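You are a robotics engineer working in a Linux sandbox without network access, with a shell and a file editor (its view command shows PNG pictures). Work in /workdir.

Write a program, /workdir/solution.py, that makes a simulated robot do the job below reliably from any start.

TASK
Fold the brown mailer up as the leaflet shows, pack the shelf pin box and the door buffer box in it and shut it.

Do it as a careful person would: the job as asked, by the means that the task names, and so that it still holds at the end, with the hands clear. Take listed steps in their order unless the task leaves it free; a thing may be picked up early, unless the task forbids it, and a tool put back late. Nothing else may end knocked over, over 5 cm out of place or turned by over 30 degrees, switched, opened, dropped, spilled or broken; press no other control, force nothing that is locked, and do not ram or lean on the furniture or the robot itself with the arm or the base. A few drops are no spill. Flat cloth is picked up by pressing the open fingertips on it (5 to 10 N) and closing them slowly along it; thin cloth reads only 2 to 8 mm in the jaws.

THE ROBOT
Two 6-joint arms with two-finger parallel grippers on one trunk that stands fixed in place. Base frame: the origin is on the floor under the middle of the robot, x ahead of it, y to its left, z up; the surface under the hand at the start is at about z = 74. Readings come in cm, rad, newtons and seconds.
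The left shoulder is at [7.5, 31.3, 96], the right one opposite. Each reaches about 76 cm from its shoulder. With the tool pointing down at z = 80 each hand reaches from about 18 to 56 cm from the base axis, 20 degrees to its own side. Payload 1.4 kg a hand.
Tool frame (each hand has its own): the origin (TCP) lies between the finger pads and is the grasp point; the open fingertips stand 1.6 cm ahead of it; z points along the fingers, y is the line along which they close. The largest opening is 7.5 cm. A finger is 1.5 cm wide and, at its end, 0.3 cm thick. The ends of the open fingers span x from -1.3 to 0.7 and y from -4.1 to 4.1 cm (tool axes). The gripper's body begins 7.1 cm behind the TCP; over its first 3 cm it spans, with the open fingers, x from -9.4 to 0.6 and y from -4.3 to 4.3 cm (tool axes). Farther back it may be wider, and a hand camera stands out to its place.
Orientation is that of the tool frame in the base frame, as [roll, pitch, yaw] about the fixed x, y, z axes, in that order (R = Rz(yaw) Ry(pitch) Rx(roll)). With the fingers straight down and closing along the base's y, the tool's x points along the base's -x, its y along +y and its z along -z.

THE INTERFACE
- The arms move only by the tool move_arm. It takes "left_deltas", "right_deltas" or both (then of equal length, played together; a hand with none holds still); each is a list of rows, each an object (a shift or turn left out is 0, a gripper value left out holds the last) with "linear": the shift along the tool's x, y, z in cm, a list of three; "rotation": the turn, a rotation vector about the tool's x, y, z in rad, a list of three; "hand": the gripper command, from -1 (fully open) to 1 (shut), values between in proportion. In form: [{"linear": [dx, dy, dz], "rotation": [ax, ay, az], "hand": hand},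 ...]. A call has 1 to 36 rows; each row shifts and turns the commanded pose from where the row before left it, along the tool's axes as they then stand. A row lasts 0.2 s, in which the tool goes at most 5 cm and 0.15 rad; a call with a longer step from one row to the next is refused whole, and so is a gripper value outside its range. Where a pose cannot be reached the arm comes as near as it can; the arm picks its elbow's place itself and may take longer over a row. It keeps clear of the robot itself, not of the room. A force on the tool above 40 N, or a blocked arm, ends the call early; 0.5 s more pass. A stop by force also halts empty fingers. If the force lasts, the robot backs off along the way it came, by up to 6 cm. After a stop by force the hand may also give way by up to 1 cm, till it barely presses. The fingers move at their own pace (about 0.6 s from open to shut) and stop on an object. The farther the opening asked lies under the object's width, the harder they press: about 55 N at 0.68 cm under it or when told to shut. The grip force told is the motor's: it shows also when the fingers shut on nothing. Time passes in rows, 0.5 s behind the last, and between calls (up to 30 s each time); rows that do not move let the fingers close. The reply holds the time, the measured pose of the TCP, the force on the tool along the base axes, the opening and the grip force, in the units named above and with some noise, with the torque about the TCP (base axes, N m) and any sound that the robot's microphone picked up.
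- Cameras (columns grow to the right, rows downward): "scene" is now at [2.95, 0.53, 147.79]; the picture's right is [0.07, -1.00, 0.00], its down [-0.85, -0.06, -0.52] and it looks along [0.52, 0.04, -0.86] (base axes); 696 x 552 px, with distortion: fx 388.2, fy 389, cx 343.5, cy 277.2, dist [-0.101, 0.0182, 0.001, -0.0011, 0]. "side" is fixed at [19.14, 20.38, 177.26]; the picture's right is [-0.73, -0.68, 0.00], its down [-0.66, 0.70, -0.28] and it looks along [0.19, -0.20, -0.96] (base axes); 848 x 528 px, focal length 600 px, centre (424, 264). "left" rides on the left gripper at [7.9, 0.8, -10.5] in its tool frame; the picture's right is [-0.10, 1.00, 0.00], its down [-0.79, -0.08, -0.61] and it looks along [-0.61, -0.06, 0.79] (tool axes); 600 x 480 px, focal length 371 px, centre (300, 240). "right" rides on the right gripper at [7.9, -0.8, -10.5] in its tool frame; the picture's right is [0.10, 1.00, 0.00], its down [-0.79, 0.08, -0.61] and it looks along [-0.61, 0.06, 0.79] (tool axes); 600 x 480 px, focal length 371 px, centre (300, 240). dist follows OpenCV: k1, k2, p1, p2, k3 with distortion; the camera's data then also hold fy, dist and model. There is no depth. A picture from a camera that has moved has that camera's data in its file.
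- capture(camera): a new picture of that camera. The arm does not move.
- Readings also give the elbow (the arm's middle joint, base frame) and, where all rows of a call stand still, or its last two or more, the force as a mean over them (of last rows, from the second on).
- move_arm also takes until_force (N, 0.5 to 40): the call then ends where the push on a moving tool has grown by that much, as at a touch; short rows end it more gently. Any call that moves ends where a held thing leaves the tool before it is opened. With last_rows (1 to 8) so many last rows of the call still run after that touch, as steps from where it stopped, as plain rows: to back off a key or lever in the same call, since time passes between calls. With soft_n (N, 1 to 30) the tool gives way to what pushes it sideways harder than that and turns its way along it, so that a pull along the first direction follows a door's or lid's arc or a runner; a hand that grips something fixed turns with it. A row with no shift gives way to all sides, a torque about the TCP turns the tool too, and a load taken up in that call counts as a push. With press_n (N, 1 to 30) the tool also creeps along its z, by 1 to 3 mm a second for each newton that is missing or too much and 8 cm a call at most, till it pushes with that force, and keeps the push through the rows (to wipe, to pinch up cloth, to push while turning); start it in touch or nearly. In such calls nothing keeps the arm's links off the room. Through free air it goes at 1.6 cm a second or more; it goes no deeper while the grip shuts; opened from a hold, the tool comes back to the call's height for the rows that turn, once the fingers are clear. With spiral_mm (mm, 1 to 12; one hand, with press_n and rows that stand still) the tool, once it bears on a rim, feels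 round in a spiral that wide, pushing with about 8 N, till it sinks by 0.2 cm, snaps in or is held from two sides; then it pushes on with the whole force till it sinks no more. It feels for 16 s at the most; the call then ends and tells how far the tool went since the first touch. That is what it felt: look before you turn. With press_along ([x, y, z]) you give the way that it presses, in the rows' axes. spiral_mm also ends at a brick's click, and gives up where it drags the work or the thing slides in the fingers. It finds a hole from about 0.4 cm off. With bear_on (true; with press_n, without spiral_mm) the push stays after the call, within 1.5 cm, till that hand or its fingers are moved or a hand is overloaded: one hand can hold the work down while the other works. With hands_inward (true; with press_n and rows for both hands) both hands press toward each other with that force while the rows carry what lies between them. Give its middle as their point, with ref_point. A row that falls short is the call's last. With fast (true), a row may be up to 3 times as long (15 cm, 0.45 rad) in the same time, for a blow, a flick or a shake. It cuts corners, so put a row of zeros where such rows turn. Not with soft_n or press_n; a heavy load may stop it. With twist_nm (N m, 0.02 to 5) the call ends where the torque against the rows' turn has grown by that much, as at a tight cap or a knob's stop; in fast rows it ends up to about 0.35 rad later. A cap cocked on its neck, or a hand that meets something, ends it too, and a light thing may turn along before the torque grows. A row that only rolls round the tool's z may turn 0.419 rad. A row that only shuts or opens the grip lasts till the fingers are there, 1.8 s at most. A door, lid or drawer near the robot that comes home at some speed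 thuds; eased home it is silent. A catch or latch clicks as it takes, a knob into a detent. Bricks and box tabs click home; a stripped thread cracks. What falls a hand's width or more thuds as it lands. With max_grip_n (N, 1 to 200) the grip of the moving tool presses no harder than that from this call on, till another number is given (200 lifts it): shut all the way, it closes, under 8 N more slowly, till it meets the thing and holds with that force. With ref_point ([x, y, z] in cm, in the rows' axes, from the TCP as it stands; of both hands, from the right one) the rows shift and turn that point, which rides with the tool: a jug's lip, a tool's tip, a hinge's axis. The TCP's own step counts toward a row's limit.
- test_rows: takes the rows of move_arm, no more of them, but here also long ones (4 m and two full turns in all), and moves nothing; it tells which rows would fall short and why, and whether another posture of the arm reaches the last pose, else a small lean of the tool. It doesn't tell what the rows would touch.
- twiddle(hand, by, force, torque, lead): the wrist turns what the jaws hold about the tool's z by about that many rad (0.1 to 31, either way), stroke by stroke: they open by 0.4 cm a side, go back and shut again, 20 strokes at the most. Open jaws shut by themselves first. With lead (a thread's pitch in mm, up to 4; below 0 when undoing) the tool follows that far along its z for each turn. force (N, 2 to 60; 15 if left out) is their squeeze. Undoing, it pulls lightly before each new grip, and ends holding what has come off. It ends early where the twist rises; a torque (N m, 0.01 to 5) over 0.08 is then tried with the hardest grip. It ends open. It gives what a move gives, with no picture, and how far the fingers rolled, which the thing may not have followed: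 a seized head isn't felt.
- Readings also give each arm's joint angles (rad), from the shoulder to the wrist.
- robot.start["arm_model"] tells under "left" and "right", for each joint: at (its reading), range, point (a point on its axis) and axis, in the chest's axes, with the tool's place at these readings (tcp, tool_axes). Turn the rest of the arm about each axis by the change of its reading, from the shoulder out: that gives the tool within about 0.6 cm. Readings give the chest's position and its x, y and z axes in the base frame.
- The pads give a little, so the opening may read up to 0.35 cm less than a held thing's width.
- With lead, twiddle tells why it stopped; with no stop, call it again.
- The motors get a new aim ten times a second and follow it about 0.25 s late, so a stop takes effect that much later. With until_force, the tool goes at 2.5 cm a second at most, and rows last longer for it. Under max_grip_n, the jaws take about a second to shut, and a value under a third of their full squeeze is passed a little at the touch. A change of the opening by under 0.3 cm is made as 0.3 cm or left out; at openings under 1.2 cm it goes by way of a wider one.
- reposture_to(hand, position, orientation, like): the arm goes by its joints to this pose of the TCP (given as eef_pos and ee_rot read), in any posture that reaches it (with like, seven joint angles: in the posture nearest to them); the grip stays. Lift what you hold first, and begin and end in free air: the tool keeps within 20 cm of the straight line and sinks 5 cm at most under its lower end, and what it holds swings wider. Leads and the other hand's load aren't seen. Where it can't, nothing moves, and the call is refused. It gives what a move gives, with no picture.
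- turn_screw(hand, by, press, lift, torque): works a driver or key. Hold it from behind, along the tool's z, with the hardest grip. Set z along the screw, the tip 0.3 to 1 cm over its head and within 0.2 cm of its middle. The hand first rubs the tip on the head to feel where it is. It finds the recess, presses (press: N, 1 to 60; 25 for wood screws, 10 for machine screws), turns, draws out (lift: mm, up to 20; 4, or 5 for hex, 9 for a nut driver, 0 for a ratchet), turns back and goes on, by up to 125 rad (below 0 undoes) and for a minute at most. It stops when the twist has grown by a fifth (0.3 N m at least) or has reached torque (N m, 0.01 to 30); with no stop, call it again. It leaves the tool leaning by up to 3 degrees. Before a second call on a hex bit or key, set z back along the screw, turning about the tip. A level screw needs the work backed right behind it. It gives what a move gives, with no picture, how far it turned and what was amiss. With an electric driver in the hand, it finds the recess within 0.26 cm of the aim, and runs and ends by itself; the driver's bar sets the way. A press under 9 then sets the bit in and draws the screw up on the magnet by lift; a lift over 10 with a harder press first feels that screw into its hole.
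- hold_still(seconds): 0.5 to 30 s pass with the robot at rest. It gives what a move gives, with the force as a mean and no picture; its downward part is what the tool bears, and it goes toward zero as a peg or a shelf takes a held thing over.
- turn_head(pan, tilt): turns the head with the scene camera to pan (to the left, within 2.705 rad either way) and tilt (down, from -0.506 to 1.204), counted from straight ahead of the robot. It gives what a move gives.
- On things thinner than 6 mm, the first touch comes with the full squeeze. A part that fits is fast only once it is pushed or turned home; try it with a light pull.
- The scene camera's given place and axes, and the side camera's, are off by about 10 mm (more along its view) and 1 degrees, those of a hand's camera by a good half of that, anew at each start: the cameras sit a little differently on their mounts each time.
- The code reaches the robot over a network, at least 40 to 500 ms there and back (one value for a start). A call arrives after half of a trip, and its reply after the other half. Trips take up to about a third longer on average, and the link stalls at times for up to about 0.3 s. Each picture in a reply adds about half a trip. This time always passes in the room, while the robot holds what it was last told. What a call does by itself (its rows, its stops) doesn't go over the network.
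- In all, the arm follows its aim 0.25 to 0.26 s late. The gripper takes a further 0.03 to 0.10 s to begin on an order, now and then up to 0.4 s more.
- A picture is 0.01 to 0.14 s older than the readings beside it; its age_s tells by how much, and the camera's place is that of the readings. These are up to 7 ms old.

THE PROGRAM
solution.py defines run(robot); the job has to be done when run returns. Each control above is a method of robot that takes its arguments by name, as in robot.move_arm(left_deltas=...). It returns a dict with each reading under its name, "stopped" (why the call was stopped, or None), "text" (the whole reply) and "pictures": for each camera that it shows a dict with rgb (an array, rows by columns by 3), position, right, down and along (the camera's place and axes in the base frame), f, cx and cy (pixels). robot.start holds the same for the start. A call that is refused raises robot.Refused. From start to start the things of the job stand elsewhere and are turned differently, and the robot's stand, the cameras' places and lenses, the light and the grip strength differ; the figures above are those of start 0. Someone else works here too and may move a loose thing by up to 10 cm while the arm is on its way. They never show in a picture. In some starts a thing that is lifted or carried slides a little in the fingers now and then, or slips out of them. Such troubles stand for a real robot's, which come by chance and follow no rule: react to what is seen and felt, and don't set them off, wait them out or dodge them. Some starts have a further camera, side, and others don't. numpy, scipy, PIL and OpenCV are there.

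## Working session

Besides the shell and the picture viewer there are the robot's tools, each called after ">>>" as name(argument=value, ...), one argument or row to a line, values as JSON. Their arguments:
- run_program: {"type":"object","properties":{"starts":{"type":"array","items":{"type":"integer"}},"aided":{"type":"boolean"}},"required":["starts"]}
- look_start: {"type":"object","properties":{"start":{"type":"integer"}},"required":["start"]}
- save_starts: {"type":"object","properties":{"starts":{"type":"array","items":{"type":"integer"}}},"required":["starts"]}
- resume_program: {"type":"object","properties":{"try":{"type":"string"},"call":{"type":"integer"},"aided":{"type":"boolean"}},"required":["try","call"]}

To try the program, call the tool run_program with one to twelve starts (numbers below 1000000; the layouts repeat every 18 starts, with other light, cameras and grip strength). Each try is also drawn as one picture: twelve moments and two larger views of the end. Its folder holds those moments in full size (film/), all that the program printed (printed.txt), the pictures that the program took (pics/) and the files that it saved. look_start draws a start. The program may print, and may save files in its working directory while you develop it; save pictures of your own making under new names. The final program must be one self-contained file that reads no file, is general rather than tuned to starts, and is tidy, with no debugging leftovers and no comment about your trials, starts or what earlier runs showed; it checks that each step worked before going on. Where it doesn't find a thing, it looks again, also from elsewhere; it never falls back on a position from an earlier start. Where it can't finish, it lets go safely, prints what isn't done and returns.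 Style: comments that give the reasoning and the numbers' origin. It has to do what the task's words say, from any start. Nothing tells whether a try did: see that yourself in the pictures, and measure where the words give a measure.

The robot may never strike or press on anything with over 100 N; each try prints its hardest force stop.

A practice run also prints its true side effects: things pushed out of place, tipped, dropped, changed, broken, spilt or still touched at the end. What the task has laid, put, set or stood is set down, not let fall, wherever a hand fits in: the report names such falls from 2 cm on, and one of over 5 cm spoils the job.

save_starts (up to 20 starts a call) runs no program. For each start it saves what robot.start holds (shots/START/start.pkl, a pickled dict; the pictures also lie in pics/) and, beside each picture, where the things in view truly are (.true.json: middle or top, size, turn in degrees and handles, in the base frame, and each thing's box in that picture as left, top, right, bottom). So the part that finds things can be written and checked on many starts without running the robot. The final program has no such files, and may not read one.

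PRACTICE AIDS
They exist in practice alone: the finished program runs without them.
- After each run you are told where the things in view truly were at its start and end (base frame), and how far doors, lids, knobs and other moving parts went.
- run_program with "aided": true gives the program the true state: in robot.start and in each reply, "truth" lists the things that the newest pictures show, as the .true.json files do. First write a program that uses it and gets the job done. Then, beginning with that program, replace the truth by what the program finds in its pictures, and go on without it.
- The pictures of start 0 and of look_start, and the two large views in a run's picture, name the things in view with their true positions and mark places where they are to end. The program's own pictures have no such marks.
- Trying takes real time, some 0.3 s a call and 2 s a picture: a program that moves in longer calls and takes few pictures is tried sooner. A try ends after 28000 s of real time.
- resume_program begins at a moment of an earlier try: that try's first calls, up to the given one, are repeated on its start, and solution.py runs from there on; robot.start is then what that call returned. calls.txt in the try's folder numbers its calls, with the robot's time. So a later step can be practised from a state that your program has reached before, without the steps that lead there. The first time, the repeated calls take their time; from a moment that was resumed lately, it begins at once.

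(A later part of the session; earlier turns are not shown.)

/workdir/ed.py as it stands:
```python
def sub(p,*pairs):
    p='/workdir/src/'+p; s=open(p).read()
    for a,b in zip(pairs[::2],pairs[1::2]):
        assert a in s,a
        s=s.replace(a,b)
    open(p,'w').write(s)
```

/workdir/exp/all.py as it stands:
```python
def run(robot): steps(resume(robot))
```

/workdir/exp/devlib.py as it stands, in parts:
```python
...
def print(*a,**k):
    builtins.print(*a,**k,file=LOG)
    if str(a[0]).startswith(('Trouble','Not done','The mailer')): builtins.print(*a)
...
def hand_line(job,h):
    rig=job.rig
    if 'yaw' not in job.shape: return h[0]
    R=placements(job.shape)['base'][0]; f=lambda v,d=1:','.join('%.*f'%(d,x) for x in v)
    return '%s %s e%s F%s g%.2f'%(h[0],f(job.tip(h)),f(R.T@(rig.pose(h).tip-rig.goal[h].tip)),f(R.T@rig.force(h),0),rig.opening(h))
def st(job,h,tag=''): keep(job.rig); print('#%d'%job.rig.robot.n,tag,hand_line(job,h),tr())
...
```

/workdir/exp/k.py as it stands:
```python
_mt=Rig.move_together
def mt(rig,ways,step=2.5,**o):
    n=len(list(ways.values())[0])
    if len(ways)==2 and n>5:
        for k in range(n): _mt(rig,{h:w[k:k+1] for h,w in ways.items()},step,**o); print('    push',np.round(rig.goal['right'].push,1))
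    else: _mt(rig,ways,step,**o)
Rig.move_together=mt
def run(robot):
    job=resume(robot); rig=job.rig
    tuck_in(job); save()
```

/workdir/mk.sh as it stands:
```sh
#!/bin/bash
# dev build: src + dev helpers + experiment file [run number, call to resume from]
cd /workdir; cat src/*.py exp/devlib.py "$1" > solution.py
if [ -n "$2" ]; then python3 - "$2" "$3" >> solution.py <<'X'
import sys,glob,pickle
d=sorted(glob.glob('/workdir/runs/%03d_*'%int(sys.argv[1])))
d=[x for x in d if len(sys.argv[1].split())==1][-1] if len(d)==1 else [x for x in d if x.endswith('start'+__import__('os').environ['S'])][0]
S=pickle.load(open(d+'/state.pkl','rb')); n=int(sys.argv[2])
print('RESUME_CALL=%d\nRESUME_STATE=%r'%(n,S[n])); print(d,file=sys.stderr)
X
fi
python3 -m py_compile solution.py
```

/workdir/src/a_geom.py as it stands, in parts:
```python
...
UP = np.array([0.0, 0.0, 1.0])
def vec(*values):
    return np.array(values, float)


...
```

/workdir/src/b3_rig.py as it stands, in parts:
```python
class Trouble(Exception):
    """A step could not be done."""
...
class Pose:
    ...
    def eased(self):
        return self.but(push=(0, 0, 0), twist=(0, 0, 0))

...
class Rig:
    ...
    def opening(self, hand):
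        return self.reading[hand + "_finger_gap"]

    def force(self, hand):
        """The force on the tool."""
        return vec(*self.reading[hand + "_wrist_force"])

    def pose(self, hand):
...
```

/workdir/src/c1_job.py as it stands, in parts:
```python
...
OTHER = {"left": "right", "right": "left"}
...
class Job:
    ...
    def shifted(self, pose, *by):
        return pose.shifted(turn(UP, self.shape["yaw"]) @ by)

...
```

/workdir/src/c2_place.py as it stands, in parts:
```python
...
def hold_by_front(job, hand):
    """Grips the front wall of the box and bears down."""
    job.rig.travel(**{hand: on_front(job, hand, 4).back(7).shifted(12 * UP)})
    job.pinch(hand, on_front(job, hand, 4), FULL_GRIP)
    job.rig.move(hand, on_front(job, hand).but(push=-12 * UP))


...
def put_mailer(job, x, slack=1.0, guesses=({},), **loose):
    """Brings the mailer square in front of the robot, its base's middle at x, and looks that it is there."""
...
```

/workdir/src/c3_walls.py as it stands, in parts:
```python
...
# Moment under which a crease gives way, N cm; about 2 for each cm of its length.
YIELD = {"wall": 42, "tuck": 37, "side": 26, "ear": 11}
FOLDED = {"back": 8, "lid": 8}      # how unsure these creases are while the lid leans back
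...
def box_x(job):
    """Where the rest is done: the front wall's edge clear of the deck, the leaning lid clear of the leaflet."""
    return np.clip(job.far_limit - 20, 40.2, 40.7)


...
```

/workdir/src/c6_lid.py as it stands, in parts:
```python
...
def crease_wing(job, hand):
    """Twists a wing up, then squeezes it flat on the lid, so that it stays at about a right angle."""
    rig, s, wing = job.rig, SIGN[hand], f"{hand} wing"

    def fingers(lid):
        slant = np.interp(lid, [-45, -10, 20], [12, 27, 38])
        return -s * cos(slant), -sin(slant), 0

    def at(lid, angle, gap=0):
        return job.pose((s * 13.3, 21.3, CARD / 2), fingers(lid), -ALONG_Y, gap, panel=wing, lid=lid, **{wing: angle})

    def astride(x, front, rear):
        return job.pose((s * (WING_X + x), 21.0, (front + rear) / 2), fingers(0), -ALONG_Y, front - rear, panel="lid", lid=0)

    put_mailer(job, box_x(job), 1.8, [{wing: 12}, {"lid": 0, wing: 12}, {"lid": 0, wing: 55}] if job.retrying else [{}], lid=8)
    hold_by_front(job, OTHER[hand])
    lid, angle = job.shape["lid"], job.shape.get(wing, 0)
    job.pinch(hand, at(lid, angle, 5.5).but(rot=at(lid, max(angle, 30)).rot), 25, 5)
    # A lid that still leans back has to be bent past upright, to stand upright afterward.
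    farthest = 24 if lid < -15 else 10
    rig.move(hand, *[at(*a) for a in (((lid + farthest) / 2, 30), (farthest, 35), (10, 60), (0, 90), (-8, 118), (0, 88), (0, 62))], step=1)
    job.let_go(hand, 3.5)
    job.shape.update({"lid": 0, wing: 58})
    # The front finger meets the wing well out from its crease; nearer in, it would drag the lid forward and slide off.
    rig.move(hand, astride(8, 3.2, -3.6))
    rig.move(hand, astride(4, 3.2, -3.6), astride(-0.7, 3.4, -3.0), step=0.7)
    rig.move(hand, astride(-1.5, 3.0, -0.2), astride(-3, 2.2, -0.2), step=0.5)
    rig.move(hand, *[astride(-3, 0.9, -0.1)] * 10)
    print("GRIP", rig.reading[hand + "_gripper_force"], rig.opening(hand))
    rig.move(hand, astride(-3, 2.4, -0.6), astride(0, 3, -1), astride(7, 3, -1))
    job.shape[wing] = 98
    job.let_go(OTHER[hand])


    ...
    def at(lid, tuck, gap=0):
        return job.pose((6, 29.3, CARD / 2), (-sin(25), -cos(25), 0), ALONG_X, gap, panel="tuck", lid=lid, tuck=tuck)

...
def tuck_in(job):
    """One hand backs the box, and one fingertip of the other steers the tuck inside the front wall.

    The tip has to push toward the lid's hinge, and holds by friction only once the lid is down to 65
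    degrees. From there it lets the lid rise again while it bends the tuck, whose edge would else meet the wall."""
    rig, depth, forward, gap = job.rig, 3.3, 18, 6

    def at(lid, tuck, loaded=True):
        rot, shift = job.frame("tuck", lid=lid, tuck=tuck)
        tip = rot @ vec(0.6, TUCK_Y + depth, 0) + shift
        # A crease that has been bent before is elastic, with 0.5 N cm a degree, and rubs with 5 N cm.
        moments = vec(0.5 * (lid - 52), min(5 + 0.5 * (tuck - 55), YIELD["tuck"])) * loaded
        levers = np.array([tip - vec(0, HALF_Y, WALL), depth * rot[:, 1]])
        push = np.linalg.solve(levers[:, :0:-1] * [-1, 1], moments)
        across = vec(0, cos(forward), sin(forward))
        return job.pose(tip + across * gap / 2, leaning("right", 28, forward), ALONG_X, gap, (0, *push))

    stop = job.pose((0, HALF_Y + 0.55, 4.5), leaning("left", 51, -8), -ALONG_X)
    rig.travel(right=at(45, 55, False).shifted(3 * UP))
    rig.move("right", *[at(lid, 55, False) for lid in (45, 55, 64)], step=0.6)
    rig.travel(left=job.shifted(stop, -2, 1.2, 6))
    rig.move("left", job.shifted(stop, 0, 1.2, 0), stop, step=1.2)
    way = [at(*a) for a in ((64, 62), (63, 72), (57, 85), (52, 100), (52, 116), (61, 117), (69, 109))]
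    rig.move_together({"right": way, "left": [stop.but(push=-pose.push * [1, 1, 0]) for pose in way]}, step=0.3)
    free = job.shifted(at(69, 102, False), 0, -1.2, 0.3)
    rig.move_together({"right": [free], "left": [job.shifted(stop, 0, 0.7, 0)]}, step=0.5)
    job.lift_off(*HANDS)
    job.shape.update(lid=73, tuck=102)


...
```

>>> resume_program(
  try="090_start301",
  call=353,
  aided=true,
)

```text
start 301: the program ran to its end; ended at 973 s after 13 calls; force stops 0; side effects: none; picture: runs/091_start301/film.png
truly, at the start (base frame, cm): brown mailer middle [24.9, 1.6, 74.1], turned -78.0 degrees; shelf pin box middle [59.4, 39.4, 74.9], turned 70.0 degrees; brown mailer inside top [25.3, 1.7, 74.3], turned -78.0 degrees; door buffer box middle [47.2, -44.2, 74.9], turned 169.0 degrees; brown mailer left back ear middle [31.6, 16.8, 74.1], turned to 0.0 degrees (shut 90.0, open 0.0); brown mailer left lid wing middle [41.6, 17.5, 74.1], turned to 0.0 degrees (shut 90.0, open 0.0); brown mailer left outer wall middle [22.0, 15.3, 74.1], turned to 0.0 degrees (shut 90.0, open 0.0); brown mailer back wall middle [34.5, 3.6, 74.1], turned to -0.0 degrees (shut 90.0, open 0.0); brown mailer left wall top middle [21.3, 18.8, 74.1], turned to 0.0 degrees (shut 90.0, open 0.0); brown mailer lid middle [43.9, 5.6, 74.1], turned to -0.0 degrees (shut 90.0, open 0.0); brown mailer left inner wall middle [20.6, 22.1, 74.1], turned to 0.0 degrees (shut 90.0, open 0.0); brown mailer tuck flap middle [53.0, 7.5, 74.1], turned to -0.0 degrees (shut 90.0, open 0.0); brown mailer right lid wing middle [46.5, -6.2, 74.1], turned to 0.0 degrees (shut 90.0, open 0.0); brown mailer front wall middle [15.3, -0.4, 74.1], turned to 0.0 degrees (shut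 90.0, open 0.0); brown mailer right back ear middle [37.1, -9.6, 74.1], turned to 0.0 degrees (shut 90.0, open 0.0); brown mailer right outer wall middle [27.8, -12.1, 74.1], turned to 0.0 degrees (shut 90.0, open 0.0)
truly, at the end (base frame, cm): brown mailer middle [40.2, 1.0, 74.1], turned -88.0 degrees; shelf pin box middle [40.6, 4.9, 75.2], turned 1.0 degrees; brown mailer inside top [40.6, 1.0, 74.3], turned -88.0 degrees; door buffer box middle [40.5, -3.6, 75.2], turned -178.0 degrees; brown mailer lid middle [40.8, 1.0, 83.0], turned to 65.5 degrees (shut 90.0, open 0.0); brown mailer tuck flap middle [34.4, 0.8, 82.8], turned to 103.4 degrees (shut 90.0, open 0.0); brown mailer back wall middle [46.8, 1.2, 77.3], turned to 91.2 degrees (shut 90.0, open 0.0); brown mailer left lid wing middle [39.4, 10.7, 80.9], turned to 90.8 degrees (shut 90.0, open 0.0); brown mailer right lid wing middle [40.0, -8.6, 80.9], turned to 92.6 degrees (shut 90.0, open 0.0); brown mailer left wall top middle [39.9, 11.5, 80.4], turned to 91.7 degrees (shut 90.0, open 0.0); brown mailer front wall middle [33.6, 0.8, 77.3], turned to 89.9 degrees (shut 90.0, open 0.0); brown mailer right wall top middle [40.6, -9.5, 80.5], turned to 89.9 degrees (shut 90.0, open 0.0); brown mailer left inner wall middle [39.9, 11.1, 77.3], turned to 87.7 degrees (shut 90.0, open 0.0); brown mailer left outer wall middle [39.9, 11.9, 77.3], turned to 89.6 degrees (shut 90.0, open 0.0); brown mailer right inner wall middle [40.5, -9.1, 77.3], turned to 89.4 degrees (shut 90.0, open 0.0); brown mailer right outer wall middle [40.6, -9.8, 77.3], turned to 89.6 degrees (shut 90.0, open 0.0)
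truly, parts that move: brown mailer left back ear turns from 90 (shut) to 0 (open) degrees: 0 at the start, 0 to 0 on the way, 0 at the end; brown mailer left lid wing turns from 90 (shut) to 0 (open) degrees: 0 at the start, 0 to 165.2 on the way, 90.8 at the end; brown mailer left outer wall turns from 90 (shut) to 0 (open) degrees: 0 at the start, 0 to 89.6 on the way, 89.6 at the end; brown mailer back wall turns from 90 (shut) to 0 (open) degrees: -0 at the start, -0 to 91.2 on the way, 91.2 at the end; brown mailer left wall top turns from 90 (shut) to 0 (open) degrees: 0 at the start, 0 to 91.8 on the way, 91.7 at the end; brown mailer lid turns from 90 (shut) to 0 (open) degrees: -0 at the start, -52.6 to 84 on the way, 65.5 at the end; brown mailer left inner wall turns from 90 (shut) to 0 (open) degrees: 0 at the start, 0 to 87.7 on the way, 87.7 at the end; brown mailer tuck flap turns from 90 (shut) to 0 (open) degrees: -0 at the start, -1.4 to 131.5 on the way, 103.4 at the end
```

```bash
cd /workdir && cat runs/091_*/log.txt | sed 's/E90,90,90,90//; s/L[0-9,]* R[0-9,]*//' | cut -c1-170
```

```text
#353 tuck_in r 1.1,-3.3,18.9 e0.5,-0.3,-0.2 F1,-0,-0 g5.98 | T 40.8 1.0 -93 f90 b91 l53 t54   W91,93
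#354 mt<tuck_in r 0.9,-5.3,11.5 e0.3,-0.1,-0.1 F0,-0,3 g5.98 | T 40.8 1.0 -93 f90 b91 l65 t54   W91,93
#355 tuck_in l -2.2,8.4,10.7 e-0.2,0.0,0.2 F-1,-0,-0 g0.00 | T 40.8 1.0 -93 f90 b91 l65 t54   W91,93
#356 mt<tuck_in l -0.0,7.5,4.5 e-0.0,0.3,0.0 F0,8,-0 g0.00 | T 40.8 1.0 -93 f90 b91 l65 t54   W91,93
#357 mt<tuck_in r 1.2,-5.1,11.0 e0.6,-0.2,-0.3 F-2,-0,2 g5.98 l -0.0,7.2,4.8 e-0.0,-0.0,0.3 F-1,-5,2 g0.00 | T 40.6 1.0 -92 f90 b91 l66 t62   W91,93
    push [ 2.7 -0.2 -1.2]
#358 mt<tuck_in r 1.1,-4.5,10.9 e0.5,-0.0,-0.1 F4,-5,1 g5.98 l 0.1,7.1,4.9 e0.1,-0.1,0.4 F-1,-3,2 g0.00 | T 40.6 1.0 -92 f90 b91 l65 t73   W91,93
    push [ 4.2 -0.3 -1.5]
#359 mt<tuck_in r 1.4,-3.6,11.6 e0.8,-0.1,-0.4 F4,-6,0 g6.02 l 0.1,7.0,4.9 e0.1,-0.2,0.4 F-1,8,3 g0.00 | T 40.7 0.9 -90 f90 b91 l60 t88   W91,93
    push [ 5.9 -0.4 -2.3]
#360 mt<tuck_in r 1.6,-2.5,12.1 e1.0,-0.1,-0.5 F3,-9,2 g6.02 l 0.1,7.0,5.0 e0.1,-0.2,0.5 F-3,1,2 g0.00 | T 40.7 0.8 -89 f90 b91 l55 t106   W91,93
    push [ 7.6 -0.5 -3.4]
#361 mt<tuck_in r 1.7,-1.4,11.8 e1.1,0.2,-0.4 F1,-7,3 g6.02 l 0.2,6.8,5.0 e0.2,-0.4,0.5 F-2,10,4 g0.00 | T 40.6 0.7 -88 f90 b91 l56 t128   W91,93
    push [10.  -0.7 -4.5]
#362 mt<tuck_in r 1.7,-1.9,10.3 e1.1,0.3,-0.1 F1,-6,5 g6.02 l 0.2,6.8,5.0 e0.2,-0.4,0.5 F-2,10,5 g0.00 | T 40.6 0.7 -88 f90 b91 l63 t132   W91,93
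    push [10.8 -0.7 -3.3]
#363 mt<tuck_in r 1.5,-1.8,9.1 e0.9,1.1,0.4 F1,-3,3 g5.98 l 0.2,6.8,5.1 e0.2,-0.4,0.6 F-1,9,3 g0.00 | T 40.5 0.7 -87 f90 b91 l65 t131   W91,93
    push [ 9.6 -0.7 -1.9]
#364 mt<tuck_in r 0.9,-4.1,9.0 e0.3,0.4,-0.1 F-2,3,-0 g5.98 l -0.0,8.1,5.0 e-0.0,0.2,0.5 F-1,-7,1 g0.00 | T 40.2 1.0 -88 f90 b91 l66 t103   W91,93
#365 mt<lift_off l -0.1,8.0,13.6 e-0.1,0.1,0.1 F-1,-2,-2 g0.00 r 1.1,-4.5,17.7 e0.5,-0.0,-0.4 F-0,1,-1 g5.98 | T 40.2 1.0 -88 f90 b91 l66 t103   W91,93
```

```bash
cd /workdir && python3 - <<'EOF'
from ed import sub
sub('c6_lid.py', """    def at(lid, tuck, loaded=True):""", """    def at(lid, tuck, rubbing=5):""",
"""        # A crease that has been bent before is elastic, with 0.5 N cm a degree, and rubs with 5 N cm.
        moments = vec(0.5 * (lid - 52), min(5 + 0.5 * (tuck - 55), YIELD["tuck"])) * loaded
""", """        # A crease that has been bent before is elastic, with 0.4 to 0.5 N cm a degree, and rubs with 5 N cm.
        moments = vec(0.5 * (lid - 52), 0.4 * (tuck - 55) + rubbing)
""",
"""at(45, 55, False).shifted(3 * UP)""", """at(45, 55).eased().shifted(3 * UP)""",
"""at(lid, 55, False) for""", """at(lid, 55).eased() for""",
"""(52, 116), (61, 117), (69, 109))""", """(52, 117), (61, 118), (69, 109, -3))""",
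"""at(69, 102, False)""", """at(69, 102).eased()""")
sub('c3_walls.py', '''"tuck": 37, ''', '')
EOF
grep -n 'YIELD\["tuck' src/*.py; ./mk.sh exp/k.py 90 352
```

```text
/workdir/runs/090_start301
```

>>> resume_program(
  try="090_start301",
  call=353,
  aided=true,
)

```text
start 301: the program ran to its end; ended at 973 s after 13 calls; force stops 0; side effects: none; picture: runs/092_start301/film.png
truly, at the start (base frame, cm): brown mailer middle [24.9, 1.6, 74.1], turned -78.0 degrees; shelf pin box middle [59.4, 39.4, 74.9], turned 70.0 degrees; brown mailer inside top [25.3, 1.7, 74.3], turned -78.0 degrees; door buffer box middle [47.2, -44.2, 74.9], turned 169.0 degrees; brown mailer left back ear middle [31.6, 16.8, 74.1], turned to 0.0 degrees (shut 90.0, open 0.0); brown mailer left lid wing middle [41.6, 17.5, 74.1], turned to 0.0 degrees (shut 90.0, open 0.0); brown mailer left outer wall middle [22.0, 15.3, 74.1], turned to 0.0 degrees (shut 90.0, open 0.0); brown mailer back wall middle [34.5, 3.6, 74.1], turned to -0.0 degrees (shut 90.0, open 0.0); brown mailer left wall top middle [21.3, 18.8, 74.1], turned to 0.0 degrees (shut 90.0, open 0.0); brown mailer lid middle [43.9, 5.6, 74.1], turned to -0.0 degrees (shut 90.0, open 0.0); brown mailer left inner wall middle [20.6, 22.1, 74.1], turned to 0.0 degrees (shut 90.0, open 0.0); brown mailer tuck flap middle [53.0, 7.5, 74.1], turned to -0.0 degrees (shut 90.0, open 0.0); brown mailer right lid wing middle [46.5, -6.2, 74.1], turned to 0.0 degrees (shut 90.0, open 0.0); brown mailer front wall middle [15.3, -0.4, 74.1], turned to 0.0 degrees (shut 90.0, open 0.0); brown mailer right back ear middle [37.1, -9.6, 74.1], turned to 0.0 degrees (shut 90.0, open 0.0); brown mailer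 right outer wall middle [27.8, -12.1, 74.1], turned to 0.0 degrees (shut 90.0, open 0.0)
truly, at the end (base frame, cm): brown mailer middle [40.7, 0.8, 74.1], turned -88.0 degrees; brown mailer lid middle [41.0, 0.8, 82.3], turned to 72.5 degrees (shut 90.0, open 0.0); brown mailer back wall middle [47.3, 1.0, 77.3], turned to 91.2 degrees (shut 90.0, open 0.0); brown mailer tuck flap middle [34.6, 0.5, 81.3], turned to 102.0 degrees (shut 90.0, open 0.0); brown mailer left lid wing middle [39.8, 10.4, 80.1], turned to 90.8 degrees (shut 90.0, open 0.0); brown mailer left wall top middle [40.3, 11.3, 80.4], turned to 91.7 degrees (shut 90.0, open 0.0); brown mailer front wall middle [34.1, 0.5, 77.3], turned to 90.1 degrees (shut 90.0, open 0.0); brown mailer right wall top middle [41.2, -9.8, 80.5], turned to 89.9 degrees (shut 90.0, open 0.0); brown mailer left inner wall middle [40.3, 10.9, 77.3], turned to 87.7 degrees (shut 90.0, open 0.0); brown mailer left outer wall middle [40.3, 11.6, 77.3], turned to 89.6 degrees (shut 90.0, open 0.0); brown mailer right outer wall middle [41.2, -10.1, 77.3], turned to 89.6 degrees (shut 90.0, open 0.0); leaflet middle [72.6, -5.2, 87.3], turned -100.0 degrees
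truly, parts that move: brown mailer left back ear turns from 90 (shut) to 0 (open) degrees: 0 at the start, 0 to 0 on the way, 0 at the end; brown mailer left lid wing turns from 90 (shut) to 0 (open) degrees: 0 at the start, 0 to 90.8 on the way, 90.8 at the end; brown mailer left outer wall turns from 90 (shut) to 0 (open) degrees: 0 at the start, 0 to 89.6 on the way, 89.6 at the end; brown mailer back wall turns from 90 (shut) to 0 (open) degrees: -0 at the start, -0 to 91.2 on the way, 91.2 at the end; brown mailer left wall top turns from 90 (shut) to 0 (open) degrees: 0 at the start, 0 to 91.7 on the way, 91.7 at the end; brown mailer lid turns from 90 (shut) to 0 (open) degrees: -0 at the start, -0 to 72.5 on the way, 72.5 at the end; brown mailer left inner wall turns from 90 (shut) to 0 (open) degrees: 0 at the start, 0 to 87.7 on the way, 87.7 at the end; brown mailer tuck flap turns from 90 (shut) to 0 (open) degrees: -0 at the start, -0 to 123.8 on the way, 102 at the end
```

```bash
cd /workdir && cat runs/092_*/log.txt | sed 's/E90,90,90,90//; s/L[0-9,]* R[0-9,]*//' | grep -v push | cut -c1-170
```

```text
#353 tuck_in r 1.1,-3.2,18.9 e0.5,-0.2,-0.3 F-3,2,1 g5.98 | T 40.8 1.0 -93 f90 b91 l53 t54   W91,93
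#354 mt<tuck_in r 0.8,-5.3,11.6 e0.2,-0.1,0.0 F2,0,2 g5.98 | T 40.8 1.0 -93 f90 b91 l65 t54   W91,93
#355 tuck_in l -2.2,8.4,10.7 e-0.2,-0.0,0.1 F-1,-8,-0 g0.00 | T 40.8 1.0 -93 f90 b91 l65 t54   W91,93
#356 mt<tuck_in l -0.1,7.6,4.6 e-0.1,0.4,0.1 F1,7,-2 g0.00 | T 40.8 1.0 -93 f90 b91 l65 t54   W91,93
#357 mt<tuck_in r 1.1,-5.1,11.1 e0.5,-0.2,-0.2 F2,-3,1 g5.98 l -0.0,7.3,4.7 e-0.0,0.1,0.2 F-1,-3,1 g0.00 | T 40.7 1.0 -93 f90 b91 l66 t60   W91,93
#358 mt<tuck_in r 1.3,-4.7,10.8 e0.7,-0.2,-0.3 F3,-4,1 g5.98 l -0.0,7.1,4.8 e-0.0,-0.1,0.3 F-1,-3,2 g0.00 | T 40.7 1.0 -92 f90 b91 l65 t70   W91,93
#359 mt<tuck_in r 1.4,-3.7,11.6 e0.8,-0.2,-0.4 F3,-7,0 g5.98 l -0.0,7.1,4.8 e-0.0,-0.1,0.3 F-2,-2,1 g0.00 | T 40.7 0.9 -91 f90 b91 l60 t84   W91,93
#360 mt<tuck_in r 1.6,-2.7,12.1 e1.0,-0.2,-0.4 F3,-8,2 g6.02 l 0.1,7.1,4.9 e0.1,-0.1,0.4 F-2,9,3 g0.00 | T 40.7 0.8 -89 f90 b91 l56 t99   W91,93
#361 mt<tuck_in r 1.8,-1.7,11.6 e1.2,-0.2,-0.5 F2,-9,2 g6.02 l 0.1,7.0,4.9 e0.1,-0.2,0.4 F-1,9,4 g0.00 | T 40.7 0.7 -88 f90 b91 l56 t120   W91,93
#362 mt<tuck_in r 1.8,-2.0,10.2 e1.2,0.1,-0.2 F-1,-6,5 g6.02 l 0.2,7.0,4.9 e0.2,-0.2,0.4 F-3,2,2 g0.00 | T 40.7 0.7 -88 f90 b91 l64 t124   W91,93
#363 mt<tuck_in r 1.8,-2.8,8.5 e1.2,0.1,-0.3 F0,-3,3 g5.98 l 0.2,6.9,4.8 e0.2,-0.3,0.3 F-2,-1,1 g0.00 | T 40.7 0.7 -88 f90 b91 l72 t113   W91,93
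#364 mt<tuck_in r 0.9,-4.5,8.8 e0.3,-0.0,-0.3 F-3,3,-1 g5.98 l 0.0,8.0,4.9 e0.0,0.1,0.4 F-1,-7,1 g0.00 | T 40.7 0.8 -88 f90 b91 l72 t102   W91,93
#365 mt<lift_off l -0.0,7.9,13.5 e-0.0,-0.0,-0.0 F0,-0,-3 g0.00 r 1.0,-4.5,17.7 e0.4,-0.0,-0.4 F2,-2,-2 g5.98 | T 40.7 0.8 -88 f90 b91 l72 t102   W91,93
```

```bash
cd /workdir && python3 - <<'EOF'
from ed import sub
sub('c6_lid.py', '''"""Twists a wing up, then squeezes it flat on the lid, so that it stays at about a right angle."""''',
'''"""Twists a wing up, then squeezes it nearly flat on the lid, from where it springs back to a right angle."""''',
"""    put_mailer(job, box_x(job), 1.8, [{wing: 12}, {"lid": 0, wing: 12}, {"lid": 0, wing: 55}] if job.retrying else [{}], lid=8)
    hold_by_front(job, OTHER[hand])
    lid, angle = job.shape["lid"], job.shape.get(wing, 0)
""", """    half_done = [{wing: 12}] + [{"lid": 0, wing: angle} for angle in (12, 58, 92)]
    put_mailer(job, box_x(job), 1.8, half_done if job.retrying else [{}], lid=8)
    lid, angle = job.shape["lid"], job.shape.get(wing, 0)
    if angle > 85:
        return
    hold_by_front(job, OTHER[hand])
""",
"""    print("GRIP", rig.reading[hand + "_gripper_force"], rig.opening(hand))
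""", """    if rig.grip(hand) < 0.3:
        raise Trouble(f"the fingers don't feel the {wing}'s spring")
""", "job.shape[wing] = 98", "job.shape[wing] = 92")
sub('b3_rig.py', '''    def force(self, hand):
        """The force on the tool."""
        return vec(*self.reading[hand + "_wrist_force"])
''', '''    def grip(self, hand):
        return self.reading[hand + "_gripper_force"]
''')
EOF
grep -n "\.force(" src/*.py exp/devlib.py dry.py
sed -i "s/R.T@rig.force(h),0),rig.opening(h))/R.T@vec(*rig.reading[h+'_wrist_force']),0),rig.opening(h))+'\/%.1f'%rig.grip(h)/" exp/devlib.py; grep -n "gripper_force" dry.py; ./mk.sh exp/all.py
```

```text
exp/devlib.py:57:    return '%s %s e%s F%s g%.2f'%(h[0],f(job.tip(h)),f(R.T@(rig.pose(h).tip-rig.goal[h].tip)),f(R.T@rig.force(h),0),rig.opening(h))
```

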